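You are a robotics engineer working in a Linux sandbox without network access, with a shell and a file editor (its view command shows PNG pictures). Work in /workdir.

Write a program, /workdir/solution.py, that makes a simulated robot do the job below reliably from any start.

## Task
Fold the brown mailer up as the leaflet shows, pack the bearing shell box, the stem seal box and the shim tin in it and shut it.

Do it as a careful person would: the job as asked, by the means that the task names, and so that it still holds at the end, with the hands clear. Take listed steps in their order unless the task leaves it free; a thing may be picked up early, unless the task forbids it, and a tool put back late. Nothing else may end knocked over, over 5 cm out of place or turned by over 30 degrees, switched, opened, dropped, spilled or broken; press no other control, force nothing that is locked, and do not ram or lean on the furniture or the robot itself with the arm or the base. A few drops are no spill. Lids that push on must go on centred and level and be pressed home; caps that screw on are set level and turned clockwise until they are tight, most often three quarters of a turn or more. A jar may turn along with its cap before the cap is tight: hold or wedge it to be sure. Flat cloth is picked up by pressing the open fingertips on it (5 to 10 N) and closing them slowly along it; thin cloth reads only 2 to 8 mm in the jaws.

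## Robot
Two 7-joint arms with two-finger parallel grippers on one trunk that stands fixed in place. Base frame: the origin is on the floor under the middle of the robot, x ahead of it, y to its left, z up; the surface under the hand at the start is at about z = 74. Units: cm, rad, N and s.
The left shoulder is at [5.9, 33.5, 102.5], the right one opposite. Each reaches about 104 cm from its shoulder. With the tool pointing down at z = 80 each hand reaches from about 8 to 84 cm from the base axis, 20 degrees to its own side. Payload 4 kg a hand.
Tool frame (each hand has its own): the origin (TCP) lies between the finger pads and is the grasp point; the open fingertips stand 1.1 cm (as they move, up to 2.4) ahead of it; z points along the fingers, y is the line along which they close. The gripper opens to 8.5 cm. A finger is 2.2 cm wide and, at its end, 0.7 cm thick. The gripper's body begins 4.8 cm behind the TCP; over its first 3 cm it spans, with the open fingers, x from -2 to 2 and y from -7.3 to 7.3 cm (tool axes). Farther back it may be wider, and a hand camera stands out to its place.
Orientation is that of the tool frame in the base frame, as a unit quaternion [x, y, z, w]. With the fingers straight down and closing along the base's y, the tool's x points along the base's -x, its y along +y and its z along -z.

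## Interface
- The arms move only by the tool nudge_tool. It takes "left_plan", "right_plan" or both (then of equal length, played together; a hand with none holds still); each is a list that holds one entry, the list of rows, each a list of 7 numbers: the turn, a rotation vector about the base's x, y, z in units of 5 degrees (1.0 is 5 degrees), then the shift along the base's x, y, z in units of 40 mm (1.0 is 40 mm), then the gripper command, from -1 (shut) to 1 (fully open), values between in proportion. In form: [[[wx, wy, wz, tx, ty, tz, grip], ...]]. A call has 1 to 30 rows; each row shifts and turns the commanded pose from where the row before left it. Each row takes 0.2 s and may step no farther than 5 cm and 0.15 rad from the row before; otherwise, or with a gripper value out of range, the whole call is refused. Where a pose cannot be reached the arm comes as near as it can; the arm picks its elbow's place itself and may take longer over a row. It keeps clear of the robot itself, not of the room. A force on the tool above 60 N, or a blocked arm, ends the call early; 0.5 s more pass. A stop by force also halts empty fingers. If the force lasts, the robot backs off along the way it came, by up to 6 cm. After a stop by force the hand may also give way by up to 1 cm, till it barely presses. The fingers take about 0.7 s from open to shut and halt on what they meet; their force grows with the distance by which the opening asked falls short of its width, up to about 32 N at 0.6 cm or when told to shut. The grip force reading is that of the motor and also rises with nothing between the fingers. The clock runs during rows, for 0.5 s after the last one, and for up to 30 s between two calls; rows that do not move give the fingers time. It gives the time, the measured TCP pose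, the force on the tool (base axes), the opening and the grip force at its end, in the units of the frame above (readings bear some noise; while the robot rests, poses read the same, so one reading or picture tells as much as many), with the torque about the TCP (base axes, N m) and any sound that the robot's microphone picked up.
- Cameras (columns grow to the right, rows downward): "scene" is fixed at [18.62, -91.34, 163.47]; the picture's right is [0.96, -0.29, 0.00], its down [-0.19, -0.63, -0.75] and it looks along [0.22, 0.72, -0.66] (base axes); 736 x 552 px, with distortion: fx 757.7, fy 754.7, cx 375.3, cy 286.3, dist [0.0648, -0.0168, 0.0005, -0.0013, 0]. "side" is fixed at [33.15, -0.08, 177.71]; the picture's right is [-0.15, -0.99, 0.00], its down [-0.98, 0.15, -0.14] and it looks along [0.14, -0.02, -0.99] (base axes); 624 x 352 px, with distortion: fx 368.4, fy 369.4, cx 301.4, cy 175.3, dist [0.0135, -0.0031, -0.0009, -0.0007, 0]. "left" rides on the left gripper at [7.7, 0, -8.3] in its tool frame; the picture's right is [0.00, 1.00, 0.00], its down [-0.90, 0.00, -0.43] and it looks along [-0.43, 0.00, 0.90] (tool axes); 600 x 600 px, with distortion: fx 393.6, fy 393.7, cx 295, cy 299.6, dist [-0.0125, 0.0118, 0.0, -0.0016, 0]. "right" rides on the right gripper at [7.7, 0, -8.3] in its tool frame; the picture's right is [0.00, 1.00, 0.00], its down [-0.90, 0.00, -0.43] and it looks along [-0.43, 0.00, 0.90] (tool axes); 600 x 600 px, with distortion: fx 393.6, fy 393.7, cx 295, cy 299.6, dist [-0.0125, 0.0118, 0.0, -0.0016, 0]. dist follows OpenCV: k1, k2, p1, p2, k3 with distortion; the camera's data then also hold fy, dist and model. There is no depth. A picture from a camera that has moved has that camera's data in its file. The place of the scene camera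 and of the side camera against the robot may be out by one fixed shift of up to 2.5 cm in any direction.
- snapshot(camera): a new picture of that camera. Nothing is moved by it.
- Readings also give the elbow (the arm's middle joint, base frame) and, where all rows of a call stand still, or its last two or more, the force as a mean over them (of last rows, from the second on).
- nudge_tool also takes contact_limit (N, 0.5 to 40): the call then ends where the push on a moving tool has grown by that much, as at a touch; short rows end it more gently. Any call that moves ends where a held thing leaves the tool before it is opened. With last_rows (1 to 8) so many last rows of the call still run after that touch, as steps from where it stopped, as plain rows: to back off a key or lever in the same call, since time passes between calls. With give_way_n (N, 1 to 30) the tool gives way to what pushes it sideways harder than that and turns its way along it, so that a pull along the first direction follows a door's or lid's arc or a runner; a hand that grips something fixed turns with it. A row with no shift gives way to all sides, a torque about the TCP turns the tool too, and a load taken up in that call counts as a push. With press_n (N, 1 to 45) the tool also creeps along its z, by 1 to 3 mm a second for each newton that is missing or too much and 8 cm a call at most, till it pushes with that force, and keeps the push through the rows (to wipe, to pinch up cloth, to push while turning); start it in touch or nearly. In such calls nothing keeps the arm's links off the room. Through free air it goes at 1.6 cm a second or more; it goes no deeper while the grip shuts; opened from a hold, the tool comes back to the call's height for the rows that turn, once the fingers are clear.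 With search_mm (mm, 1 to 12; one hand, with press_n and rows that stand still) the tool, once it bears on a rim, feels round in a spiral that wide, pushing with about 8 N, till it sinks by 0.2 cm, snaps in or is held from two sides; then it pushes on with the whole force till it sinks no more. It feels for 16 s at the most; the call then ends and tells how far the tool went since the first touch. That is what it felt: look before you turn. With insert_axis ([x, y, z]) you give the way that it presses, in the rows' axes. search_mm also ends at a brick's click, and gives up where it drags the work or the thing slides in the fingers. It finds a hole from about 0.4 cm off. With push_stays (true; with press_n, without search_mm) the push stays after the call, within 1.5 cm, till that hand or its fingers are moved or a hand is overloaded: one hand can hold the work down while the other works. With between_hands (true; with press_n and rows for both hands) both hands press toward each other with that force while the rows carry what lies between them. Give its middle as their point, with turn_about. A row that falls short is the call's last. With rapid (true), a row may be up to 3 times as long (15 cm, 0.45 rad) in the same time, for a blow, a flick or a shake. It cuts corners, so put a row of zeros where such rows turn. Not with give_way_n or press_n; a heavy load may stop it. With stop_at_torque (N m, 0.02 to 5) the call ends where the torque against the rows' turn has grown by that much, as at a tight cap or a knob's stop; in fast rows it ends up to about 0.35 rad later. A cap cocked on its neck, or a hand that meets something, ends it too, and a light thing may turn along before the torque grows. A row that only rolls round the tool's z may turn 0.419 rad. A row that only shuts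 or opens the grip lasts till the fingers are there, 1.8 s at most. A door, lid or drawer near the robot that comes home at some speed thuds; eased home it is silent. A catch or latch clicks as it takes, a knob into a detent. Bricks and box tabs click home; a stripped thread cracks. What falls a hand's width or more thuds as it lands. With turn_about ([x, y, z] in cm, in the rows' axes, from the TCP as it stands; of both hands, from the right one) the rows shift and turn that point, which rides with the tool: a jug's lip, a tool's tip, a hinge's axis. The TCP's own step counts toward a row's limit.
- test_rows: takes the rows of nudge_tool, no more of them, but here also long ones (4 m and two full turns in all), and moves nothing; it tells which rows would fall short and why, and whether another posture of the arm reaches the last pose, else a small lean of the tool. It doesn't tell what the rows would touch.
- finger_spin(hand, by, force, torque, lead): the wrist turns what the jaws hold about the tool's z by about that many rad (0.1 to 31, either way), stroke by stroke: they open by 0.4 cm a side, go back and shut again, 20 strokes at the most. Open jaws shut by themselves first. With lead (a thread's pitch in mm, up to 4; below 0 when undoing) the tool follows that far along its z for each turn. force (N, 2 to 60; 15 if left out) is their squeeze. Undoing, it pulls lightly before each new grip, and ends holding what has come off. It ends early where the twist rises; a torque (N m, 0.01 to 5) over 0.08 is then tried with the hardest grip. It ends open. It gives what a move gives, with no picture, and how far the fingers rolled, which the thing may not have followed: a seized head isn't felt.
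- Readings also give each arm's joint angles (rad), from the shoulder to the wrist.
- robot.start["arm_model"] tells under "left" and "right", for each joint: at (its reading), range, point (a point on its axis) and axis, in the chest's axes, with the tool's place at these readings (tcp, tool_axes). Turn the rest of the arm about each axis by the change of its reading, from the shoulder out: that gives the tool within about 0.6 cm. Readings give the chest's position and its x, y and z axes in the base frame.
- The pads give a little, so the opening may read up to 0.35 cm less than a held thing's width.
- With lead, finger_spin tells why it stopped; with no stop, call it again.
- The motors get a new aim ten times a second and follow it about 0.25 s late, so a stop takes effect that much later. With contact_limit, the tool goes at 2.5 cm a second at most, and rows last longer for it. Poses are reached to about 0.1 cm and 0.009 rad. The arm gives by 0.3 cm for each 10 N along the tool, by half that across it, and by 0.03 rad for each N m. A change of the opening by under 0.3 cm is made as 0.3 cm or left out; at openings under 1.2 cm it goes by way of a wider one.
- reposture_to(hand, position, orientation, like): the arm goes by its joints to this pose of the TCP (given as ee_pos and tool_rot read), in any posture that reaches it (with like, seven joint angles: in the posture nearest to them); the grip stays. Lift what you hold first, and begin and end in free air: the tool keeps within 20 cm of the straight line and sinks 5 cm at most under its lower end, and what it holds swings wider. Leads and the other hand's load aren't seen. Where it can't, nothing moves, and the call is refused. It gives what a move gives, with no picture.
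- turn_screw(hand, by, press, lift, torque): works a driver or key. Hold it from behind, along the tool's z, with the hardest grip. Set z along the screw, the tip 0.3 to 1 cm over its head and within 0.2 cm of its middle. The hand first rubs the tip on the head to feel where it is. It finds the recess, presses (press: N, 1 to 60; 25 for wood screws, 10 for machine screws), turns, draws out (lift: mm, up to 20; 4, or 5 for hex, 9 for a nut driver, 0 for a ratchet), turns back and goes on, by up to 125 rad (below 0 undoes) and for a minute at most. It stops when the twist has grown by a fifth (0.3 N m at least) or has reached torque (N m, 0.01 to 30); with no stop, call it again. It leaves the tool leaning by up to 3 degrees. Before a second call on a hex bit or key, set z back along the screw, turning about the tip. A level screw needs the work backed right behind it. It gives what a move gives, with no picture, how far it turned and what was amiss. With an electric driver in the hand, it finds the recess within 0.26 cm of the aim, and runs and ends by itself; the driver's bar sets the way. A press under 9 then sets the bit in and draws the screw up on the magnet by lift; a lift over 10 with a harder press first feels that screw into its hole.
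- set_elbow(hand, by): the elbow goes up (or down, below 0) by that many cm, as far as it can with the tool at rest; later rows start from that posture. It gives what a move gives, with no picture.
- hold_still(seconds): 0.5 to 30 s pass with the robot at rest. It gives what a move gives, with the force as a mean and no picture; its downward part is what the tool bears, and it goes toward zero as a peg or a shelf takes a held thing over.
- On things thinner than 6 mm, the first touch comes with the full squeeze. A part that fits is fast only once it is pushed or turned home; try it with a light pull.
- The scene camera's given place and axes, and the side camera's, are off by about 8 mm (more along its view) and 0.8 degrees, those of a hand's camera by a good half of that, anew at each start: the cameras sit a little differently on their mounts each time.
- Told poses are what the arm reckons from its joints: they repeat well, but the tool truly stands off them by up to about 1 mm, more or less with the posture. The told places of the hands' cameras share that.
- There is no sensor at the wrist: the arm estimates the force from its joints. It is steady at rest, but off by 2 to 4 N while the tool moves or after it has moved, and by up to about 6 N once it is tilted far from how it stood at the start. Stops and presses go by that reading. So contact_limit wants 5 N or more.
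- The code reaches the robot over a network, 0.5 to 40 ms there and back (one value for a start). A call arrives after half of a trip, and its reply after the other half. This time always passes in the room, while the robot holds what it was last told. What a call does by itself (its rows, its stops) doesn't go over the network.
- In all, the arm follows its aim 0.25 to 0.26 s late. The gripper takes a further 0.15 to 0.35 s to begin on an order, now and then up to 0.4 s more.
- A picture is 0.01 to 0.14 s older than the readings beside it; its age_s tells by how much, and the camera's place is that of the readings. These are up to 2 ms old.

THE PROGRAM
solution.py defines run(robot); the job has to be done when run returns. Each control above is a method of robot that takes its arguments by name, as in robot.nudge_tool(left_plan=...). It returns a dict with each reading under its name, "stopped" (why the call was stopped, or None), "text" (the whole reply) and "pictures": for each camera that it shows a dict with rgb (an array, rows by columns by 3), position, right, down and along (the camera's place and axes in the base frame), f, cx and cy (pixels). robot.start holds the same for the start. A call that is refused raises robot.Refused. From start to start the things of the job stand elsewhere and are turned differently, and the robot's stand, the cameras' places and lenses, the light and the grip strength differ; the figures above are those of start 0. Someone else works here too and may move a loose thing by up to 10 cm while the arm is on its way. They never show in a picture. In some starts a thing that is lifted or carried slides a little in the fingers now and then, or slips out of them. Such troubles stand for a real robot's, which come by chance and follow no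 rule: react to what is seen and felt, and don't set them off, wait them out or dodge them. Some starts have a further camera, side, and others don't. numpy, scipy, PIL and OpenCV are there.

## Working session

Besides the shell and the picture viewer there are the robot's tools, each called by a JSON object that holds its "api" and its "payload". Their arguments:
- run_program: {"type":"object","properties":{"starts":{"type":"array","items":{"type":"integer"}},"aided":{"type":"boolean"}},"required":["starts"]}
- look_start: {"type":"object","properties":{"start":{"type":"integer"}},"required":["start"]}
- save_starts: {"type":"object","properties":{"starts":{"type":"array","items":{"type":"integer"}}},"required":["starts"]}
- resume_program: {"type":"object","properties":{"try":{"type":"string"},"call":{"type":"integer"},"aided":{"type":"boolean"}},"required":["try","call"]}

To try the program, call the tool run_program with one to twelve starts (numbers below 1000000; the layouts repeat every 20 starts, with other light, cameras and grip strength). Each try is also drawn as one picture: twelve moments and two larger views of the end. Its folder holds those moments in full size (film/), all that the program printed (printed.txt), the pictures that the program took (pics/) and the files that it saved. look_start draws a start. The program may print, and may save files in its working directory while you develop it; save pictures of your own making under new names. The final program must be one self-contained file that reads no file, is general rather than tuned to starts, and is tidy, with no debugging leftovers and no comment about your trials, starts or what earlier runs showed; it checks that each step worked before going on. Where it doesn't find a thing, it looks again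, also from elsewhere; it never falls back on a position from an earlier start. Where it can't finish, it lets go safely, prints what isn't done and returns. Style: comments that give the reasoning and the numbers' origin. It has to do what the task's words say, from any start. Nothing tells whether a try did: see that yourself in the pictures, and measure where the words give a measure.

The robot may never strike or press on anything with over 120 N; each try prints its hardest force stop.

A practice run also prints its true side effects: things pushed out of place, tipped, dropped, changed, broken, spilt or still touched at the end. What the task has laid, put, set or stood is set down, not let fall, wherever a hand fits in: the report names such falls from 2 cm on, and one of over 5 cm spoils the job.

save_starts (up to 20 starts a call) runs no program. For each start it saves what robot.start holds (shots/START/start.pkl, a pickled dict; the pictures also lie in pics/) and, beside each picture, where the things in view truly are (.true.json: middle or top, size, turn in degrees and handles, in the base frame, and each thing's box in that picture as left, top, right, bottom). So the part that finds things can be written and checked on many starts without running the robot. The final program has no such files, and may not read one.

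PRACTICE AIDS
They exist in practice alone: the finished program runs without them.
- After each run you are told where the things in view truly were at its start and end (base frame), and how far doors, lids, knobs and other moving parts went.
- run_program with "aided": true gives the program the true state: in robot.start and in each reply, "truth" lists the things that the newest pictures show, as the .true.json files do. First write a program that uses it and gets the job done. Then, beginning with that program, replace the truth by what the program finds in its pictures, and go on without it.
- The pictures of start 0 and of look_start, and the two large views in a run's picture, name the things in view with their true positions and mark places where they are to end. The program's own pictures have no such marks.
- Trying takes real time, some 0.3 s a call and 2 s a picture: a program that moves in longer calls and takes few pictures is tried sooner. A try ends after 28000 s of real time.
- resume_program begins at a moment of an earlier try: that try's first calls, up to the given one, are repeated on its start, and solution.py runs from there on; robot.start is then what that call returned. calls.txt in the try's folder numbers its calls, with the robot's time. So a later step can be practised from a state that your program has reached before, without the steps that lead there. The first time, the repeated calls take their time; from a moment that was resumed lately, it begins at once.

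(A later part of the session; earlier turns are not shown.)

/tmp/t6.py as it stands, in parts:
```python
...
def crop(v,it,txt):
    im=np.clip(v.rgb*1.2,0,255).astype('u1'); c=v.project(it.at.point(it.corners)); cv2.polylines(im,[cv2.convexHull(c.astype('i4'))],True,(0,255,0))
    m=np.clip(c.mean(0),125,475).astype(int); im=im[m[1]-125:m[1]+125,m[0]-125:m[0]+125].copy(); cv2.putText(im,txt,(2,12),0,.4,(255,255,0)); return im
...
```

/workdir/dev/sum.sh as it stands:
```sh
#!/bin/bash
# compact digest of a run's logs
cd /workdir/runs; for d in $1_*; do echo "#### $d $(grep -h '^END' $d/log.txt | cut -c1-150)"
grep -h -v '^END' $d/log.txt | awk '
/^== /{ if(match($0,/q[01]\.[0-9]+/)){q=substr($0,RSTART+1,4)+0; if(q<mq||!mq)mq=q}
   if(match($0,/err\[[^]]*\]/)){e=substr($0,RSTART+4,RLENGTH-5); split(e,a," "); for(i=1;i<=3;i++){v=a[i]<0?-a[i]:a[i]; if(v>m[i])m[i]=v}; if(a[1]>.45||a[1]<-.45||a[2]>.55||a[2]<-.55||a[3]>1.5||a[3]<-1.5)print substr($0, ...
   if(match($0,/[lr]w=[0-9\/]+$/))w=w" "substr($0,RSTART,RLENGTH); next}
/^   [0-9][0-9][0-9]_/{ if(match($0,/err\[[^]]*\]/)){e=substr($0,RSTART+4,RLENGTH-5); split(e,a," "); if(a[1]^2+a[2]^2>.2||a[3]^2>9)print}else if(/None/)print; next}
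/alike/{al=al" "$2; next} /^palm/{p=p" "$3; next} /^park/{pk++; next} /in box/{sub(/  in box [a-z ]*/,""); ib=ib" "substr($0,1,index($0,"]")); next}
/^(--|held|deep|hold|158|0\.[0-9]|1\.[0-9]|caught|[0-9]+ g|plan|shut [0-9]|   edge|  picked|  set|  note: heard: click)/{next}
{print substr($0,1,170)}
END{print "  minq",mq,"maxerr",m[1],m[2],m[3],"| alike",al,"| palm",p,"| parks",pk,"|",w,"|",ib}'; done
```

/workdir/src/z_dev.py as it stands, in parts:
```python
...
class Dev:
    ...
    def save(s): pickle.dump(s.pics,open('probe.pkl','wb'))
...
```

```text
truly, parts that move: brown mailer right inner wall turns from 90 (shut) to 0 (open) degrees: 0 at the start, 0 to 109 on the way, 87.3 at the end; brown mailer left inner wall turns from 90 (shut) to 0 (open) degrees: 0 at the start, 0 to 108.5 on the way, 92.4 at the end; brown mailer left front ear turns from 90 (shut) to 0 (open) degrees: -0 at the start, -7.7 to 146.9 on the way, 89.5 at the end; brown mailer left wall top turns from 90 (shut) to 0 (open) degrees: 0 at the start, 0 to 98.7 on the way, 87 at the end; brown mailer right wall top turns from 90 (shut) to 0 (open) degrees: 0 at the start, 0 to 99.7 on the way, 92.1 at the end; brown mailer right front ear turns from 90 (shut) to 0 (open) degrees: -0 at the start, -7.7 to 158.4 on the way, 89.5 at the end; brown mailer left outer wall turns from 90 (shut) to 0 (open) degrees: 0 at the start, 0 to 90.4 on the way, 89.6 at the end; brown mailer right outer wall turns from 90 (shut) to 0 (open) degrees: 0 at the start, 0 to 90.4 on the way, 89.6 at the end
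END t=718 [49.  -8.   0.1] 0 t0 B=91 F=89 lfe=90 li=92 lo=90 lt=87 lw=93 rbe=90 rfe=90 ri=87 ro=90 rt=92 rw=91 | L [2 0 0] R [0 0 0]

start 125: the program ran to its end; ended at 690 s after 336 calls; force stops 0; side effects: none; picture: runs/079_start125/film.png
truly, at the start (base frame, cm): brown mailer middle [55.2, -2.6, 74.1], turned -99.0 degrees; bearing shell box middle [61.4, -41.8, 74.8], turned -100.0 degrees; brown mailer inside top [55.6, -2.6, 74.3], turned -99.0 degrees; stem seal box middle [66.6, 36.7, 74.8], turned -152.0 degrees; shim tin middle [64.7, -53.0, 74.8], turned 44.0 degrees; brown mailer left front ear middle [47.8, 11.5, 74.1], turned to -0.0 degrees (shut 90.0, open 0.0); brown mailer left wall top middle [57.9, 14.8, 74.1], turned to 0.0 degrees (shut 90.0, open 0.0); brown mailer left outer wall middle [57.3, 11.1, 74.1], turned to 0.0 degrees (shut 90.0, open 0.0); brown mailer left inner wall middle [58.4, 18.5, 74.1], turned to 0.0 degrees (shut 90.0, open 0.0); brown mailer left back ear middle [66.5, 8.6, 74.1], turned to 0.0 degrees (shut 90.0, open 0.0); brown mailer front wall middle [45.8, -1.1, 74.1], turned to 0.0 degrees (shut 90.0, open 0.0); brown mailer right inner wall middle [52.0, -23.6, 74.1], turned to 0.0 degrees (shut 90.0, open 0.0); brown mailer back wall middle [64.7, -4.0, 74.1], turned to -0.0 degrees (shut 90.0, open 0.0); brown mailer right wall top middle [52.6, -20.0, 74.1], turned to 0.0 degrees (shut 90.0, open 0.0); brown mailer right outer wall middle [53.2, -16.2, 74.1], turned to 0.0 degrees (shut 90.0, open 0.0); brown mailer right front ear middle [44.0, -13.8, 74.1], turned to -0.0 degrees (shut 90.0, open 0.0)
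truly, at the end (base frame, cm): brown mailer middle [48.4, -2.2, 74.1], turned -88.0 degrees; bearing shell box middle [48.0, -2.2, 75.1], turned 1.0 degrees; brown mailer inside top [48.8, -2.2, 74.3], turned -88.0 degrees; stem seal box middle [50.3, 3.4, 75.1], turned -178.0 degrees; shim tin middle [51.2, -7.7, 75.1], turned 81.0 degrees; brown mailer left wall top middle [48.0, 7.8, 81.1], turned to 87.9 degrees (shut 90.0, open 0.0); brown mailer right wall top middle [48.7, -12.3, 81.1], turned to 90.3 degrees (shut 90.0, open 0.0); brown mailer right front ear middle [45.3, -12.4, 77.5], turned to 89.5 degrees (shut 90.0, open 0.0); brown mailer left front ear middle [44.6, 7.6, 77.5], turned to 89.5 degrees (shut 90.0, open 0.0); brown mailer left lid wing middle [48.1, 6.9, 78.4], turned to 91.5 degrees (shut 90.0, open 0.0); brown mailer right lid wing middle [48.7, -11.4, 78.4], turned to 91.6 degrees (shut 90.0, open 0.0); brown mailer left outer wall middle [48.0, 8.1, 77.6], turned to 89.6 degrees (shut 90.0, open 0.0); brown mailer right outer wall middle [48.7, -12.6, 77.6], turned to 89.6 degrees (shut 90.0, open 0.0); brown mailer left inner wall middle [48.1, 7.4, 77.7], turned to 91.5 degrees (shut 90.0, open 0.0); brown mailer right inner wall middle [48.7, -11.9, 77.6], turned to 89.1 degrees (shut 90.0, open 0.0); brown mailer left back ear middle [51.4, 7.9, 77.4], turned to 89.6 degrees (shut 90.0, open 0.0)
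truly, parts that move: brown mailer left front ear turns from 90 (shut) to 0 (open) degrees: -0 at the start, -12.4 to 143.7 on the way, 89.5 at the end; brown mailer left wall top turns from 90 (shut) to 0 (open) degrees: 0 at the start, 0 to 94.1 on the way, 87.9 at the end; brown mailer left outer wall turns from 90 (shut) to 0 (open) degrees: 0 at the start, 0 to 90.4 on the way, 89.6 at the end; brown mailer left inner wall turns from 90 (shut) to 0 (open) degrees: 0 at the start, 0 to 106.7 on the way, 91.5 at the end; brown mailer left back ear turns from 90 (shut) to 0 (open) degrees: 0 at the start, -19.3 to 148.5 on the way, 89.6 at the end; brown mailer front wall turns from 90 (shut) to 0 (open) degrees: 0 at the start, 0 to 141 on the way, 89.2 at the end; brown mailer right inner wall turns from 90 (shut) to 0 (open) degrees: 0 at the start, 0 to 106.6 on the way, 89.1 at the end; brown mailer back wall turns from 90 (shut) to 0 (open) degrees: -0 at the start, -0.1 to 151 on the way, 91.1 at the end
END t=689 [48.4 -2.2  0.1] 2 t0 B=91 F=89 lbe=90 lfe=90 li=92 lo=90 lt=88 lw=92 rfe=90 ri=89 ro=90 rt=90 rw=92 | L [ 0  0 -1] R [0 1 1]

start 128: the program ran to its end; ended at 695 s after 348 calls; force stops 0; side effects: none; picture: runs/079_start128/film.png
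truly, at the start (base frame, cm): brown mailer middle [49.3, 3.4, 74.1], turned -88.0 degrees; bearing shell box middle [43.7, -29.4, 74.8], turned -174.0 degrees; brown mailer inside top [49.7, 3.4, 74.3], turned -88.0 degrees; stem seal box middle [58.2, 35.8, 74.8], turned 175.0 degrees; shim tin middle [72.9, -16.8, 74.8], turned -79.0 degrees; brown mailer left inner wall middle [48.6, 24.7, 74.1], turned to 0.0 degrees (shut 90.0, open 0.0); brown mailer left wall top middle [48.7, 20.9, 74.1], turned to 0.0 degrees (shut 90.0, open 0.0); brown mailer right inner wall middle [50.0, -17.9, 74.2], turned to 0.0 degrees (shut 90.0, open 0.0); brown mailer left outer wall middle [48.8, 17.2, 74.1], turned to -0.0 degrees (shut 90.0, open 0.0); brown mailer right wall top middle [49.8, -14.2, 74.2], turned to 0.0 degrees (shut 90.0, open 0.0); brown mailer left front ear middle [39.4, 15.8, 74.1], turned to -0.0 degrees (shut 90.0, open 0.0); brown mailer right outer wall middle [49.7, -10.4, 74.1], turned to -0.0 degrees (shut 90.0, open 0.0); brown mailer left back ear middle [58.3, 16.4, 74.1], turned to 0.0 degrees (shut 90.0, open 0.0); brown mailer right front ear middle [40.2, -9.7, 74.2], turned to -0.0 degrees (shut 90.0, open 0.0); brown mailer right back ear middle [59.2, -9.1, 74.1], turned to 0.0 degrees (shut 90.0, open 0.0); brown mailer left lid wing middle [68.0, 15.8, 74.1], turned to 0.0 degrees (shut 90.0, open 0.0)
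truly, at the end (base frame, cm): brown mailer middle [45.1, 1.7, 74.1], turned -89.0 degrees; bearing shell box middle [44.7, 2.2, 75.1], turned -180.0 degrees; brown mailer inside top [45.5, 1.7, 74.3], turned -89.0 degrees; shim tin middle [47.6, -3.5, 75.1], turned -78.0 degrees; brown mailer right wall top middle [45.2, -8.3, 81.0], turned to 90.5 degrees (shut 90.0, open 0.0); brown mailer left wall top middle [45.0, 11.7, 81.1], turned to 87.0 degrees (shut 90.0, open 0.0); brown mailer right front ear middle [41.8, -8.3, 77.5], turned to 89.5 degrees (shut 90.0, open 0.0); brown mailer right lid wing middle [45.2, -7.4, 78.4], turned to 91.7 degrees (shut 90.0, open 0.0); brown mailer left front ear middle [41.6, 11.7, 77.5], turned to 89.5 degrees (shut 90.0, open 0.0); brown mailer right outer wall middle [45.2, -8.6, 77.6], turned to 89.6 degrees (shut 90.0, open 0.0); brown mailer left lid wing middle [45.0, 10.9, 78.4], turned to 90.3 degrees (shut 90.0, open 0.0); brown mailer left outer wall middle [45.0, 12.1, 77.6], turned to 89.6 degrees (shut 90.0, open 0.0); brown mailer right inner wall middle [45.2, -7.9, 77.6], turned to 88.9 degrees (shut 90.0, open 0.0); brown mailer left inner wall middle [45.0, 11.3, 77.7], turned to 92.4 degrees (shut 90.0, open 0.0); brown mailer right back ear middle [48.5, -8.3, 77.4], turned to 89.6 degrees (shut 90.0, open 0.0); brown mailer left back ear middle [48.3, 11.8, 77.4], turned to 89.6 degrees (shut 90.0, open 0.0)
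truly, parts that move: brown mailer left inner wall turns from 90 (shut) to 0 (open) degrees: 0 at the start, 0 to 109.8 on the way, 92.4 at the end; brown mailer left wall top turns from 90 (shut) to 0 (open) degrees: 0 at the start, 0 to 92.9 on the way, 87 at the end; brown mailer right inner wall turns from 90 (shut) to 0 (open) degrees: 0 at the start, 0 to 106.6 on the way, 88.9 at the end; brown mailer left outer wall turns from 90 (shut) to 0 (open) degrees: -0 at the start, -0 to 90.4 on the way, 89.6 at the end; brown mailer right wall top turns from 90 (shut) to 0 (open) degrees: 0 at the start, 0 to 99.6 on the way, 90.5 at the end; brown mailer left front ear turns from 90 (shut) to 0 (open) degrees: -0 at the start, -11.3 to 155 on the way, 89.5 at the end; brown mailer right outer wall turns from 90 (shut) to 0 (open) degrees: -0 at the start, -0 to 90.4 on the way, 89.6 at the end; brown mailer left back ear turns from 90 (shut) to 0 (open) degrees: 0 at the start, -15.5 to 144.7 on the way, 89.6 at the end
END t=694 [45.1  1.7  0.1] 1 t0 B=91 F=89 lfe=90 li=92 lo=90 lt=87 lw=90 rbe=90 rfe=90 ri=89 ro=90 rt=90 rw=92 | L [ 0 -3 -2] R [2 0 2]

start 131: the program ran to its end; ended at 686 s after 347 calls; force stops 0; side effects: none; picture: runs/079_start131/film.png
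truly, at the start (base frame, cm): brown mailer middle [42.0, -12.3, 74.1], turned -69.0 degrees; bearing shell box middle [62.9, -30.6, 74.8], turned 147.0 degrees; brown mailer inside top [42.4, -12.2, 74.3], turned -69.0 degrees; stem seal box middle [51.9, 23.5, 74.8], turned 112.0 degrees; shim tin middle [58.3, -40.0, 74.8], turned -162.0 degrees; brown mailer left back ear middle [46.2, 3.0, 74.1], turned to 0.0 degrees (shut 90.0, open 0.0); brown mailer left lid wing middle [55.5, 5.6, 74.1], turned to 0.0 degrees (shut 90.0, open 0.0); brown mailer left wall top middle [35.6, 4.1, 74.1], turned to 0.0 degrees (shut 90.0, open 0.0); brown mailer left outer wall middle [37.0, 0.5, 74.1], turned to 0.0 degrees (shut 90.0, open 0.0); brown mailer left inner wall middle [34.2, 7.5, 74.1], turned to 0.0 degrees (shut 90.0, open 0.0); brown mailer right inner wall middle [49.8, -32.2, 74.1], turned to 0.0 degrees (shut 90.0, open 0.0); brown mailer right wall top middle [48.4, -28.7, 74.1], turned to 0.0 degrees (shut 90.0, open 0.0); brown mailer right outer wall middle [47.0, -25.2, 74.1], turned to 0.0 degrees (shut 90.0, open 0.0); brown mailer back wall middle [51.0, -8.8, 74.1], turned to -0.0 degrees (shut 90.0, open 0.0); brown mailer lid middle [59.7, -5.4, 74.1], turned to -0.0 degrees (shut 90.0, open 0.0); brown mailer right front ear middle [37.8, -27.6, 74.1], turned to -0.0 degrees (shut 90.0, open 0.0)
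truly, at the end (base frame, cm): brown mailer middle [44.8, -8.1, 74.1], turned -91.0 degrees; bearing shell box middle [44.4, -8.4, 75.1], turned 179.0 degrees; brown mailer inside top [45.2, -8.1, 74.3], turned -91.0 degrees; stem seal box middle [47.3, -3.2, 75.1], turned -2.0 degrees; shim tin middle [47.2, -14.0, 75.1], turned -139.0 degrees; brown mailer left wall top middle [44.9, 1.9, 81.1], turned to 88.8 degrees (shut 90.0, open 0.0); brown mailer right wall top middle [44.7, -18.1, 81.0], turned to 90.7 degrees (shut 90.0, open 0.0); brown mailer left front ear middle [41.5, 2.0, 77.5], turned to 89.5 degrees (shut 90.0, open 0.0); brown mailer right front ear middle [41.3, -18.0, 77.5], turned to 89.5 degrees (shut 90.0, open 0.0); brown mailer right lid wing middle [44.7, -17.3, 78.4], turned to 90.1 degrees (shut 90.0, open 0.0); brown mailer left lid wing middle [44.9, 0.8, 78.5], turned to 96.4 degrees (shut 90.0, open 0.0); brown mailer left outer wall middle [44.9, 2.3, 77.6], turned to 89.6 degrees (shut 90.0, open 0.0); brown mailer right outer wall middle [44.7, -18.4, 77.6], turned to 89.6 degrees (shut 90.0, open 0.0); brown mailer left inner wall middle [44.9, 1.6, 77.7], turned to 90.6 degrees (shut 90.0, open 0.0); brown mailer right inner wall middle [44.7, -17.7, 77.6], turned to 88.7 degrees (shut 90.0, open 0.0); brown mailer right back ear middle [48.0, -18.1, 77.4], turned to 89.6 degrees (shut 90.0, open 0.0)
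truly, parts that move: brown mailer left back ear turns from 90 (shut) to 0 (open) degrees: 0 at the start, -36.3 to 148.4 on the way, 89.6 at the end; brown mailer left lid wing turns from 90 (shut) to 0 (open) degrees: 0 at the start, -9.6 to 166.6 on the way, 96.4 at the end; brown mailer left wall top turns from 90 (shut) to 0 (open) degrees: 0 at the start, 0 to 99 on the way, 88.8 at the end; brown mailer left outer wall turns from 90 (shut) to 0 (open) degrees: 0 at the start, 0 to 90.4 on the way, 89.6 at the end; brown mailer left inner wall turns from 90 (shut) to 0 (open) degrees: 0 at the start, 0 to 109.3 on the way, 90.6 at the end; brown mailer right inner wall turns from 90 (shut) to 0 (open) degrees: 0 at the start, 0 to 109.3 on the way, 88.7 at the end; brown mailer right wall top turns from 90 (shut) to 0 (open) degrees: 0 at the start, 0 to 99.9 on the way, 90.7 at the end; brown mailer right outer wall turns from 90 (shut) to 0 (open) degrees: 0 at the start, 0 to 90.4 on the way, 89.6 at the end
END t=686 [44.8 -8.1  0.1] -1 t0 B=91 F=89 lfe=90 li=91 lo=90 lt=89 lw=96 rbe=90 rfe=90 ri=89 ro=90 rt=91 rw=90 | L [ 0 -1 -1] R [ 0 -1 -1]

start 134: the program ran to its end; ended at 692 s after 341 calls; force stops 0; side effects: none; picture: runs/079_start134/film.png
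truly, at the start (base frame, cm): brown mailer middle [46.4, -3.1, 74.1], turned -99.0 degrees; bearing shell box middle [69.5, -24.4, 74.8], turned 64.0 degrees; brown mailer inside top [46.8, -3.2, 74.3], turned -99.0 degrees; stem seal box middle [70.6, 28.3, 74.8], turned -132.0 degrees; shim tin middle [73.0, -34.0, 74.8], turned -93.0 degrees; brown mailer left outer wall middle [48.5, 10.5, 74.1], turned to 0.0 degrees (shut 90.0, open 0.0); brown mailer left back ear middle [57.7, 8.0, 74.1], turned to 0.0 degrees (shut 90.0, open 0.0); brown mailer left wall top middle [49.1, 14.3, 74.1], turned to 0.0 degrees (shut 90.0, open 0.0); brown mailer left inner wall middle [49.7, 18.0, 74.1], turned to 0.0 degrees (shut 90.0, open 0.0); brown mailer left front ear middle [39.0, 11.0, 74.1], turned to -0.0 degrees (shut 90.0, open 0.0); brown mailer left lid wing middle [67.1, 5.6, 74.1], turned to 0.0 degrees (shut 90.0, open 0.0); brown mailer back wall middle [55.9, -4.6, 74.1], turned to -0.0 degrees (shut 90.0, open 0.0); brown mailer front wall middle [36.9, -1.6, 74.1], turned to 0.0 degrees (shut 90.0, open 0.0); brown mailer lid middle [65.2, -6.1, 74.1], turned to -0.0 degrees (shut 90.0, open 0.0); brown mailer right inner wall middle [43.1, -24.2, 74.1], turned to 0.0 degrees (shut 90.0, open 0.0); brown mailer right wall top middle [43.7, -20.5, 74.1], turned to 0.0 degrees (shut 90.0, open 0.0)
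truly, at the end (base frame, cm): brown mailer middle [45.3, -2.9, 74.1], turned -90.0 degrees; bearing shell box middle [45.1, -2.4, 75.1], turned -180.0 degrees; brown mailer inside top [45.7, -2.9, 74.3], turned -90.0 degrees; stem seal box middle [47.2, 3.2, 75.1], turned 179.0 degrees; shim tin middle [48.0, -8.5, 75.1], turned -79.0 degrees; brown mailer right wall top middle [45.3, -13.0, 81.0], turned to 92.0 degrees (shut 90.0, open 0.0); brown mailer left wall top middle [45.4, 7.1, 81.1], turned to 87.1 degrees (shut 90.0, open 0.0); brown mailer right front ear middle [41.8, -12.9, 77.5], turned to 89.5 degrees (shut 90.0, open 0.0); brown mailer left front ear middle [41.9, 7.1, 77.5], turned to 89.5 degrees (shut 90.0, open 0.0); brown mailer right lid wing middle [45.3, -12.0, 78.3], turned to 92.3 degrees (shut 90.0, open 0.0); brown mailer right outer wall middle [45.3, -13.3, 77.6], turned to 89.6 degrees (shut 90.0, open 0.0); brown mailer left lid wing middle [45.4, 6.3, 78.3], turned to 90.0 degrees (shut 90.0, open 0.0); brown mailer left outer wall middle [45.4, 7.4, 77.6], turned to 89.6 degrees (shut 90.0, open 0.0); brown mailer right inner wall middle [45.3, -12.6, 77.6], turned to 87.4 degrees (shut 90.0, open 0.0); brown mailer left inner wall middle [45.4, 6.7, 77.7], turned to 92.3 degrees (shut 90.0, open 0.0); brown mailer right back ear middle [48.6, -13.0, 77.4], turned to 89.6 degrees (shut 90.0, open 0.0)
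truly, parts that move: brown mailer left outer wall turns from 90 (shut) to 0 (open) degrees: 0 at the start, 0 to 90.4 on the way, 89.6 at the end; brown mailer left back ear turns from 90 (shut) to 0 (open) degrees: 0 at the start, -19.2 to 145 on the way, 89.6 at the end; brown mailer left wall top turns from 90 (shut) to 0 (open) degrees: 0 at the start, 0 to 94.3 on the way, 87.1 at the end; brown mailer left inner wall turns from 90 (shut) to 0 (open) degrees: 0 at the start, 0 to 110.2 on the way, 92.3 at the end; brown mailer left front ear turns from 90 (shut) to 0 (open) degrees: -0 at the start, -14.2 to 143.5 on the way, 89.5 at the end; brown mailer left lid wing turns from 90 (shut) to 0 (open) degrees: 0 at the start, -10.8 to 155.4 on the way, 90 at the end; brown mailer back wall turns from 90 (shut) to 0 (open) degrees: -0 at the start, -0 to 150.9 on the way, 91.1 at the end; brown mailer front wall turns from 90 (shut) to 0 (open) degrees: 0 at the start, 0 to 141.8 on the way, 89.3 at the end
END t=692 [45.3 -2.9  0.1] 0 t0 B=91 F=89 lfe=90 li=92 lo=90 lt=87 lw=90 rbe=90 rfe=90 ri=87 ro=90 rt=92 rw=92 | L [1 2 0] R [-1 -1 -2]

start 137: the program ran to its end; ended at 709 s after 353 calls; force stops 0; side effects: none; picture: runs/079_start137/film.png
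truly, at the start (base frame, cm): brown mailer middle [46.8, -8.3, 74.1], turned -110.0 degrees; bearing shell box middle [57.2, -41.1, 74.8], turned 148.0 degrees; brown mailer inside top [47.2, -8.4, 74.3], turned -110.0 degrees; stem seal box middle [67.5, 10.9, 74.8], turned 49.0 degrees; shim tin middle [70.3, -31.3, 74.8], turned 4.0 degrees; brown mailer left front ear middle [42.1, 6.9, 74.1], turned to -0.0 degrees (shut 90.0, open 0.0); brown mailer left wall top middle [52.7, 8.3, 74.1], turned to 0.0 degrees (shut 90.0, open 0.0); brown mailer left inner wall middle [53.9, 11.8, 74.1], turned to 0.0 degrees (shut 90.0, open 0.0); brown mailer left outer wall middle [51.4, 4.7, 74.1], turned to 0.0 degrees (shut 90.0, open 0.0); brown mailer right inner wall middle [39.7, -28.4, 74.1], turned to 0.0 degrees (shut 90.0, open 0.0); brown mailer right back ear middle [51.4, -23.5, 74.1], turned to 0.0 degrees (shut 90.0, open 0.0); brown mailer right wall top middle [40.9, -24.9, 74.1], turned to 0.0 degrees (shut 90.0, open 0.0); brown mailer right lid wing middle [60.8, -25.8, 74.1], turned to 0.0 degrees (shut 90.0, open 0.0); brown mailer right outer wall middle [42.2, -21.3, 74.1], turned to 0.0 degrees (shut 90.0, open 0.0); brown mailer front wall middle [37.8, -5.1, 74.1], turned to 0.0 degrees (shut 90.0, open 0.0); brown mailer left back ear middle [60.0, 0.5, 74.1], turned to 0.0 degrees (shut 90.0, open 0.0)
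truly, at the end (base frame, cm): brown mailer middle [45.4, -7.8, 74.1], turned -90.0 degrees; brown mailer inside top [45.8, -7.8, 74.3], turned -90.0 degrees; stem seal box middle [47.3, -2.1, 75.1], turned 0.0 degrees; shim tin middle [47.9, -13.2, 75.1], turned 17.0 degrees; brown mailer left wall top middle [45.4, 2.2, 81.1], turned to 85.8 degrees (shut 90.0, open 0.0); brown mailer right wall top middle [45.4, -17.8, 81.1], turned to 89.9 degrees (shut 90.0, open 0.0); brown mailer left front ear middle [42.0, 2.2, 77.5], turned to 89.5 degrees (shut 90.0, open 0.0); brown mailer right front ear middle [41.9, -17.8, 77.5], turned to 89.5 degrees (shut 90.0, open 0.0); brown mailer left lid wing middle [45.4, 1.4, 78.4], turned to 90.3 degrees (shut 90.0, open 0.0); brown mailer right lid wing middle [45.4, -17.0, 78.4], turned to 89.6 degrees (shut 90.0, open 0.0); brown mailer left outer wall middle [45.4, 2.5, 77.6], turned to 89.6 degrees (shut 90.0, open 0.0); brown mailer right outer wall middle [45.4, -18.2, 77.6], turned to 89.6 degrees (shut 90.0, open 0.0); brown mailer left inner wall middle [45.4, 1.8, 77.7], turned to 93.6 degrees (shut 90.0, open 0.0); brown mailer right inner wall middle [45.4, -17.4, 77.7], turned to 89.5 degrees (shut 90.0, open 0.0); brown mailer left back ear middle [48.7, 2.2, 77.4], turned to 89.6 degrees (shut 90.0, open 0.0); brown mailer right back ear middle [48.7, -17.8, 77.4], turned to 89.6 degrees (shut 90.0, open 0.0)
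truly, parts that move: brown mailer left front ear turns from 90 (shut) to 0 (open) degrees: -0 at the start, -14.8 to 146 on the way, 89.5 at the end; brown mailer left wall top turns from 90 (shut) to 0 (open) degrees: 0 at the start, 0 to 89.3 on the way, 85.8 at the end; brown mailer left inner wall turns from 90 (shut) to 0 (open) degrees: 0 at the start, 0 to 109.6 on the way, 93.6 at the end; brown mailer left outer wall turns from 90 (shut) to 0 (open) degrees: 0 at the start, 0 to 90.4 on the way, 89.6 at the end; brown mailer right inner wall turns from 90 (shut) to 0 (open) degrees: 0 at the start, 0 to 106.9 on the way, 89.5 at the end; brown mailer right back ear turns from 90 (shut) to 0 (open) degrees: 0 at the start, -36 to 147.2 on the way, 89.6 at the end; brown mailer right wall top turns from 90 (shut) to 0 (open) degrees: 0 at the start, 0 to 99.5 on the way, 89.9 at the end; brown mailer right lid wing turns from 90 (shut) to 0 (open) degrees: 0 at the start, 0 to 172 on the way, 89.6 at the end
END t=709 [45.4 -7.8  0.1] 0 t0 B=91 F=89 lbe=90 lfe=90 li=94 lo=90 lt=86 lw=90 rfe=90 ri=90 ro=90 rt=90 rw=90 | L [2 1 0] R [-1  1  0]

start 139: the program ran to its end; ended at 703 s after 345 calls; force stops 0; side effects: none; picture: runs/079_start139/film.png
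truly, at the start (base frame, cm): brown mailer middle [45.2, -11.3, 74.1], turned -78.0 degrees; bearing shell box middle [51.6, -51.7, 74.8], turned -38.0 degrees; brown mailer inside top [45.6, -11.2, 74.3], turned -78.0 degrees; stem seal box middle [53.1, 18.0, 74.8], turned 118.0 degrees; shim tin middle [59.1, -38.4, 74.8], turned 107.0 degrees; brown mailer left front ear middle [33.3, -0.7, 74.1], turned to -0.0 degrees (shut 90.0, open 0.0); brown mailer left outer wall middle [42.4, 2.2, 74.1], turned to 0.0 degrees (shut 90.0, open 0.0); brown mailer right inner wall middle [49.6, -32.1, 74.1], turned to 0.0 degrees (shut 90.0, open 0.0); brown mailer left wall top middle [41.6, 5.9, 74.1], turned to 0.0 degrees (shut 90.0, open 0.0); brown mailer left inner wall middle [40.8, 9.6, 74.1], turned to 0.0 degrees (shut 90.0, open 0.0); brown mailer right wall top middle [48.9, -28.5, 74.1], turned to 0.0 degrees (shut 90.0, open 0.0); brown mailer left back ear middle [51.9, 3.2, 74.1], turned to 0.0 degrees (shut 90.0, open 0.0); brown mailer front wall middle [35.9, -13.2, 74.1], turned to 0.0 degrees (shut 90.0, open 0.0); brown mailer right outer wall middle [48.1, -24.8, 74.1], turned to 0.0 degrees (shut 90.0, open 0.0); brown mailer right front ear middle [38.6, -25.7, 74.1], turned to -0.0 degrees (shut 90.0, open 0.0); brown mailer back wall middle [54.6, -9.3, 74.1], turned to -0.0 degrees (shut 90.0, open 0.0)
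truly, at the end (base frame, cm): brown mailer middle [44.0, -8.0, 74.1], turned -90.0 degrees; bearing shell box middle [43.8, -7.7, 75.1], turned 0.0 degrees; brown mailer inside top [44.4, -8.0, 74.3], turned -90.0 degrees; stem seal box middle [45.9, -2.5, 75.1], turned -1.0 degrees; shim tin middle [46.5, -13.6, 75.1], turned 123.0 degrees; brown mailer left wall top middle [44.1, 2.0, 81.1], turned to 83.6 degrees (shut 90.0, open 0.0); brown mailer right wall top middle [43.9, -18.0, 81.0], turned to 92.2 degrees (shut 90.0, open 0.0); brown mailer left front ear middle [40.6, 2.0, 77.5], turned to 89.5 degrees (shut 90.0, open 0.0); brown mailer right front ear middle [40.5, -18.0, 77.5], turned to 89.5 degrees (shut 90.0, open 0.0); brown mailer left lid wing middle [44.1, 1.2, 78.4], turned to 90.3 degrees (shut 90.0, open 0.0); brown mailer right lid wing middle [44.0, -17.1, 78.4], turned to 92.1 degrees (shut 90.0, open 0.0); brown mailer left outer wall middle [44.1, 2.3, 77.6], turned to 89.6 degrees (shut 90.0, open 0.0); brown mailer right outer wall middle [43.9, -18.4, 77.6], turned to 89.6 degrees (shut 90.0, open 0.0); brown mailer left inner wall middle [44.1, 1.6, 77.7], turned to 95.7 degrees (shut 90.0, open 0.0); brown mailer right inner wall middle [43.9, -17.6, 77.6], turned to 87.2 degrees (shut 90.0, open 0.0); brown mailer left back ear middle [47.4, 2.0, 77.4], turned to 89.6 degrees (shut 90.0, open 0.0)
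truly, parts that move: brown mailer left front ear turns from 90 (shut) to 0 (open) degrees: -0 at the start, -12.6 to 146.9 on the way, 89.5 at the end; brown mailer left outer wall turns from 90 (shut) to 0 (open) degrees: 0 at the start, 0 to 90.4 on the way, 89.6 at the end; brown mailer right inner wall turns from 90 (shut) to 0 (open) degrees: 0 at the start, 0 to 109.3 on the way, 87.2 at the end; brown mailer left wall top turns from 90 (shut) to 0 (open) degrees: 0 at the start, 0 to 92.8 on the way, 83.6 at the end; brown mailer left inner wall turns from 90 (shut) to 0 (open) degrees: 0 at the start, 0 to 110.3 on the way, 95.7 at the end; brown mailer right wall top turns from 90 (shut) to 0 (open) degrees: 0 at the start, 0 to 100 on the way, 92.2 at the end; brown mailer left back ear turns from 90 (shut) to 0 (open) degrees: 0 at the start, -35.7 to 145.6 on the way, 89.6 at the end; brown mailer front wall turns from 90 (shut) to 0 (open) degrees: 0 at the start, 0 to 141 on the way, 89.3 at the end
END t=702 [44.  -8.   0.1] 0 t0 B=91 F=89 lbe=90 lfe=90 li=96 lo=90 lt=84 lw=90 rfe=90 ri=87 ro=90 rt=92 rw=92 | L [2 0 2] R [ 0  0 -2]

start 136: the program ran to its end; ended at 740 s after 363 calls; force stops 0; side effects: none; picture: runs/079_start136/film.png
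truly, at the start (base frame, cm): brown mailer middle [49.2, 6.4, 74.1], turned -56.0 degrees; bearing shell box middle [48.3, -29.4, 74.8], turned -146.0 degrees; brown mailer inside top [49.5, 6.6, 74.3], turned -56.0 degrees; stem seal box middle [55.4, 37.1, 74.8], turned -24.0 degrees; shim tin middle [67.6, -38.8, 74.8], turned -36.0 degrees; brown mailer left outer wall middle [41.4, 17.8, 74.1], turned to 0.0 degrees (shut 90.0, open 0.0); brown mailer left wall top middle [39.3, 20.9, 74.1], turned to 0.0 degrees (shut 90.0, open 0.0); brown mailer left front ear middle [34.2, 11.6, 74.1], turned to -0.0 degrees (shut 90.0, open 0.0); brown mailer left back ear middle [49.8, 22.3, 74.1], turned to 0.0 degrees (shut 90.0, open 0.0); brown mailer left inner wall middle [37.2, 24.0, 74.1], turned to 0.0 degrees (shut 90.0, open 0.0); brown mailer right front ear middle [48.5, -9.5, 74.1], turned to -0.0 degrees (shut 90.0, open 0.0); brown mailer front wall middle [41.3, 1.0, 74.1], turned to 0.0 degrees (shut 90.0, open 0.0); brown mailer back wall middle [57.1, 11.8, 74.1], turned to -0.0 degrees (shut 90.0, open 0.0); brown mailer right inner wall middle [61.2, -11.2, 74.1], turned to 0.0 degrees (shut 90.0, open 0.0); brown mailer right wall top middle [59.1, -8.1, 74.1], turned to 0.0 degrees (shut 90.0, open 0.0); brown mailer right outer wall middle [56.9, -5.0, 74.1], turned to 0.0 degrees (shut 90.0, open 0.0)
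truly, at the end (base frame, cm): brown mailer middle [44.9, 2.1, 74.1], turned -89.0 degrees; brown mailer inside top [45.3, 2.2, 74.3], turned -89.0 degrees; stem seal box middle [47.1, 7.7, 75.1], turned -179.0 degrees; shim tin middle [47.8, -3.1, 75.1], turned -10.0 degrees; brown mailer left wall top middle [44.7, 12.2, 81.0], turned to 90.7 degrees (shut 90.0, open 0.0); brown mailer right wall top middle [45.0, -7.9, 81.0], turned to 91.1 degrees (shut 90.0, open 0.0); brown mailer left front ear middle [41.2, 12.1, 77.5], turned to 89.5 degrees (shut 90.0, open 0.0); brown mailer right front ear middle [41.6, -7.9, 77.5], turned to 89.5 degrees (shut 90.0, open 0.0); brown mailer left lid wing middle [44.7, 11.3, 78.4], turned to 91.0 degrees (shut 90.0, open 0.0); brown mailer right lid wing middle [45.0, -7.0, 78.4], turned to 91.2 degrees (shut 90.0, open 0.0); brown mailer left outer wall middle [44.7, 12.5, 77.6], turned to 89.6 degrees (shut 90.0, open 0.0); brown mailer right outer wall middle [45.1, -8.2, 77.6], turned to 89.6 degrees (shut 90.0, open 0.0); brown mailer left inner wall middle [44.7, 11.8, 77.6], turned to 88.7 degrees (shut 90.0, open 0.0); brown mailer right inner wall middle [45.0, -7.5, 77.6], turned to 88.3 degrees (shut 90.0, open 0.0); brown mailer left back ear middle [48.0, 12.2, 77.4], turned to 89.6 degrees (shut 90.0, open 0.0); brown mailer right back ear middle [48.4, -7.8, 77.4], turned to 89.6 degrees (shut 90.0, open 0.0)
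truly, parts that move: brown mailer left outer wall turns from 90 (shut) to 0 (open) degrees: 0 at the start, 0 to 90.4 on the way, 89.6 at the end; brown mailer left wall top turns from 90 (shut) to 0 (open) degrees: 0 at the start, 0 to 98.5 on the way, 90.7 at the end; brown mailer left front ear turns from 90 (shut) to 0 (open) degrees: -0 at the start, -12.9 to 154.6 on the way, 89.5 at the end; brown mailer left back ear turns from 90 (shut) to 0 (open) degrees: 0 at the start, -35.1 to 147.6 on the way, 89.6 at the end; brown mailer left inner wall turns from 90 (shut) to 0 (open) degrees: 0 at the start, 0 to 109.6 on the way, 88.7 at the end; brown mailer right front ear turns from 90 (shut) to 0 (open) degrees: -0 at the start, -12.9 to 152.5 on the way, 89.5 at the end; brown mailer front wall turns from 90 (shut) to 0 (open) degrees: 0 at the start, 0 to 141.2 on the way, 89.3 at the end; brown mailer back wall turns from 90 (shut) to 0 (open) degrees: -0 at the start, -0.1 to 150.2 on the way, 91.1 at the end
END t=740 [44.9  2.1  0.1] 1 t0 B=91 F=89 lbe=90 lfe=90 li=89 lo=90 lt=91 lw=91 rfe=90 ri=88 ro=90 rt=91 rw=91 | L [-1 -2 -1] R [-2  0  0]
```

```bash
cd /workdir; dev/sum.sh 079 | cut -c1-220
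```

```text
#### 079_start121 END t=754 [54.2 -7.4  0.1] -1 t0 B=91 F=89 lfe=90 li=93 lo=90 lt=87 lw=92 rbe=90 rfe=90 ri=89 ro=90 rt=90 rw=91 | L [-1 -3 -1] R [1 0 0]
2.60 t=476 [ 0.2  -0.36  0.2 ] -1 t0 B=88 F=88 lbe=90 lfe=90 li=92 lo=90 lt=87 rbe=90 rfe=91 ri=82 ro=90 rt=84 | L [ 1 -4  0] R [ 1  4 14]
   064_spot_r red [54.2 -7.2  1.9] err[0.6 0.2 1.9] z0.2 t0
  minq 0.88 maxerr 0.1 0.2 0.4 | alike  0.95 0.87 0.94 | palm  -0.4 -0.4 1.2 1.0 1.2 | parks 2 |  lw=93/92 rw=92/91 |  [ 2.79 -5.55] [2.25 5.38] [0.13 0.15]
#### 079_start122 END t=697 [44.3 -7.7  0.1] 0 t0 B=91 F=89 lfe=90 li=94 lo=90 lt=85 lw=91 rbe=90 rfe=90 ri=90 ro=90 rt=90 rw=91 | L [ 1 -2  2] R [0 2 0]
  LEFT THE TOOL stopped in row 14 (right hand): the held thing left the tool; the commanded pose is now the measured one {1: 0.3} [0.27, 3.43]
   059_spot_r red [44.4 -7.9  0.6] err[ 0.6 -0.1 -0.4] z0.2 t0
  minq 0.83 maxerr 0.2 0.2 0.5 | alike  0.89 0.93 0.94 | palm  0.2 0.2 0.2 | parks  |  lw=92/91 rw=93/91 |  [ 2.6  -5.62] [2.36 5.44] [ 0.06 -0.13]
#### 079_start124 END t=718 [49.  -8.   0.1] 0 t0 B=91 F=89 lfe=90 li=92 lo=90 lt=87 lw=93 rbe=90 rfe=90 ri=87 ro=90 rt=92 rw=91 | L [2 0 0] R [0 0 0]
   067_spot_r red [49.4 -7.8  0. ] err[ 0.6 -0.2  0. ] z0.2 t0
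  minq 0.79 maxerr 0.2 0.1 0.7 | alike  0.90 0.96 0.95 | palm  0.0 1.2 | parks 2 |  lw=95/93 rw=92/91 |  [ 2.52 -5.59] [2.25 5.88] [0.32 0.23]
#### 079_start125 END t=689 [48.4 -2.2  0.1] 2 t0 B=91 F=89 lbe=90 lfe=90 li=92 lo=90 lt=88 lw=92 rfe=90 ri=89 ro=90 rt=90 rw=92 | L [ 0  0 -1] R [0 1 1]
  LEFT THE TOOL stopped in row 14 (right hand): the held thing left the tool; the commanded pose is now the measured one {1: 0.3} [0.28, 3.44]
  minq 0.87 maxerr 0.1 0.4 0.6 | alike  0.92 0.96 0.93 | palm  0.0 0.0 | parks  |  lw=92/92 rw=93/92 |  [ 2.67 -5.53] [2.13 5.54] [-0.3   0.12]
#### 079_start128 END t=694 [45.1  1.7  0.1] 1 t0 B=91 F=89 lfe=90 li=92 lo=90 lt=87 lw=90 rbe=90 rfe=90 ri=89 ro=90 rt=90 rw=92 | L [ 0 -3 -2] R [2 0 2]
2.23 t=424 [-0.62 -0.34  0.1 ] 0 t0 B=88 F=88 lfe=90 li=92 lo=90 lt=88 rbe=90 rfe=90 ri=79 ro=89 rt=87 | L [-3 -4  1] R [2 2 7]
   062_spot_r red [44.   2.3  0.6] err[0.5 0.  0.6] z0.2 t0
  minq 0.82 maxerr 0.2 0.4 0.5 | alike  0.90 0.97 0.98 | palm  1.2 1.2 0.0 | parks  |  lw=91/90 rw=93/92 |  [ 2.37 -5.42] [1.35 5.49] [0.02 0.3 ]
#### 079_start131 END t=686 [44.8 -8.1  0.1] -1 t0 B=91 F=89 lfe=90 li=91 lo=90 lt=89 lw=96 rbe=90 rfe=90 ri=89 ro=90 rt=91 rw=90 | L [ 0 -1 -1] R [ 0 -1 -1]
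   062_spot_r red [ 44.7  -8.6 178.2] err[ 0.6 -0.2  0.2] z0.2 t0
  minq 0.75 maxerr 0.1 0.2 0.4 | alike  0.94 0.82 0.95 | palm  -0.2 1.0 | parks 1 |  lw=98/97 rw=92/90 |  [ 2.45 -5.7 ] [2.41 5.09] [ 0.16 -0.32]
#### 079_start134 END t=692 [45.3 -2.9  0.1] 0 t0 B=91 F=89 lfe=90 li=92 lo=90 lt=87 lw=90 rbe=90 rfe=90 ri=87 ro=90 rt=92 rw=92 | L [1 2 0] R [-1 -1 -2]
  LEFT THE TOOL stopped in row 14 (right hand): the held thing left the tool; the commanded pose is now the measured one {1: 0.3} [0.28, 3.47]
  minq 0.74 maxerr 0.1 0.3 0.5 | alike  0.91 0.93 0.94 | palm  0.0 -0.2 | parks 1 |  lw=92/90 rw=94/92 |  [ 2.61 -5.55] [1.92 6.12] [-0.22  0.38]
#### 079_start136 END t=740 [44.9  2.1  0.1] 1 t0 B=91 F=89 lbe=90 lfe=90 li=89 lo=90 lt=91 lw=91 rfe=90 ri=88 ro=90 rt=91 rw=91 | L [-1 -2 -1] R [-2  0  0]
raising the right wall: it did not hold
  minq 0.82 maxerr 0.1 0.1 0.5 | alike  0.92 0.96 0.94 | palm  1.0 0.0 | parks 1 |  lw=93/91 rw=92/91 |  [ 2.8  -5.44] [2.36 5.29] [0.29 0.37]
#### 079_start137 END t=709 [45.4 -7.8  0.1] 0 t0 B=91 F=89 lbe=90 lfe=90 li=94 lo=90 lt=86 lw=90 rfe=90 ri=90 ro=90 rt=90 rw=90 | L [2 1 0] R [-1  1  0]
  LEFT THE TOOL stopped in row 14 (right hand): the held thing left the tool; the commanded pose is now the measured one {1: 0.3} [0.28, 3.35]
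   059_spot_r red [45.3 -7.5  0. ] err[ 0.5 -0.1  0. ] z0.2 t0
  LEFT THE TOOL stopped in row 1 (right hand): the held thing left the tool; the commanded pose is now the measured one {1: 0.3} [0.28, 1.95]
  minq 0.8 maxerr 0.2 0.2 0.4 | alike  0.91 0.91 0.94 | palm  0.2 -0.2 0.2 | parks 1 |  lw=92/90 rw=91/90 |  [ 2.46 -5.46] [1.94 5.76] [0.11 0.28]
#### 079_start139 END t=702 [44.  -8.   0.1] 0 t0 B=91 F=89 lbe=90 lfe=90 li=96 lo=90 lt=84 lw=90 rfe=90 ri=87 ro=90 rt=92 rw=92 | L [2 0 2] R [ 0  0 -2]
   059_spot_r red [44.2 -7.5  2.8] err[0.5 0.1 2.8] z0.2 t0
  minq 0.77 maxerr 0.1 0.2 0.4 | alike  0.90 0.97 0.97 | palm  0.2 0.0 1.2 | parks 1 |  lw=92/90 rw=94/92 |  [ 2.48 -5.62] [1.97 5.64] [0.15 0.39]
```

```bash
cd /workdir; grep -l "lost what it held" runs/*/log.txt | head -20; grep -n -A8 "raising the right wall c" runs/079_start136/log.txt | cut -c1-200; for d in runs/079_*; do echo $d $(grep -c "_spot_" $d/log.txt) $(grep -c "^park" $d/log.txt) $(grep '^held' $d/log.txt | tail -1 | sed 's/.*Lid=/Lid=/' | cut -c1-14) $(grep '^held' $d/log.txt | tail -1 | sed 's/.*|//'); done; python3 - <<'E'
from PIL import Image
import glob
ims=[Image.open(sorted(glob.glob(d+'/film/*.png'))[-1]) for d in sorted(glob.glob('runs/079_*'))]
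W,H=ims[0].size
A=Image.new('RGB',(4*400,3*300))
for i,m in enumerate(ims): A.paste(m.crop((120,70,520,370)),(i%4*400,i//4*300))
A.save('dev/a.png')
E
```

```text
runs/071_start61/log.txt
runs/071_start70/log.txt
40:-- raising the right wall c147 #10
41-== 032_take_front_r c153 t325 [44.8  2.   1.6] err[-0.  -0.1  0.5] q0.96 
42-== 033_raise_side_l c164 t352 [45.   2.3  1.5] err[-0.1 -0.1  0.2] q0.95 F=82/83 ro=2 rt=4/0
43-raising the right wall: it did not hold
44-== 035_take_front_r c170 t363 [45.   2.2  1.9] err[-0.  -0.1  0.1] q0.97 
45-== 036_raise_side_l c181 t388 [45.1  2.4  2. ] err[-0.   0.   0.1] q0.94 F=83/83 ro=45 rt=5/1
46--- rolling in the left wall c181 #11
47-== 038_take_front_l c187 t398 [45.1  2.5  2.1] err[ 0.   0.1 -0.1] q0.95 
48-hold t=415 [0.03 0.05 0.2 ] 0 t0 B=87 F=88 lfe=89 rbe=84 rfe=88 ro=46 | L [ 2 -3 -4] R [-2  0  0]
runs/079_start121 17 2 Lid=90 T=90 lb L [-1 -3 0] R [0 2 3]
runs/079_start122 9 0 Lid=90 T=90 lb L [ 0 -2 2] R [-1 2 3]
runs/079_start124 17 2 Lid=90 T=90 lb L [1 3 1] R [-2 -2 2]
runs/079_start125 9 0 Lid=90 T=90 lb L [ 0 -1 2] R [ 2 -2 4]
runs/079_start128 9 0 Lid=90 T=90 lf L [-3 0 3] R [-1 -2 4]
runs/079_start131 12 1 Lid=89 T=91 lb L [ 2 -1 -3] R [ 1 -2 5]
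runs/079_start134 12 1 Lid=90 T=90 lb L [0 2 3] R [ 0 -2 1]
runs/079_start136 12 1 Lid=89 T=90 lf L [-1 -3 2] R [-4 0 -1]
runs/079_start137 12 1 Lid=90 T=90 lb L [2 0 0] R [ 2 -2 3]
runs/079_start139 12 1 Lid=90 T=90 lb L [1 1 4] R [-1 0 4]
```

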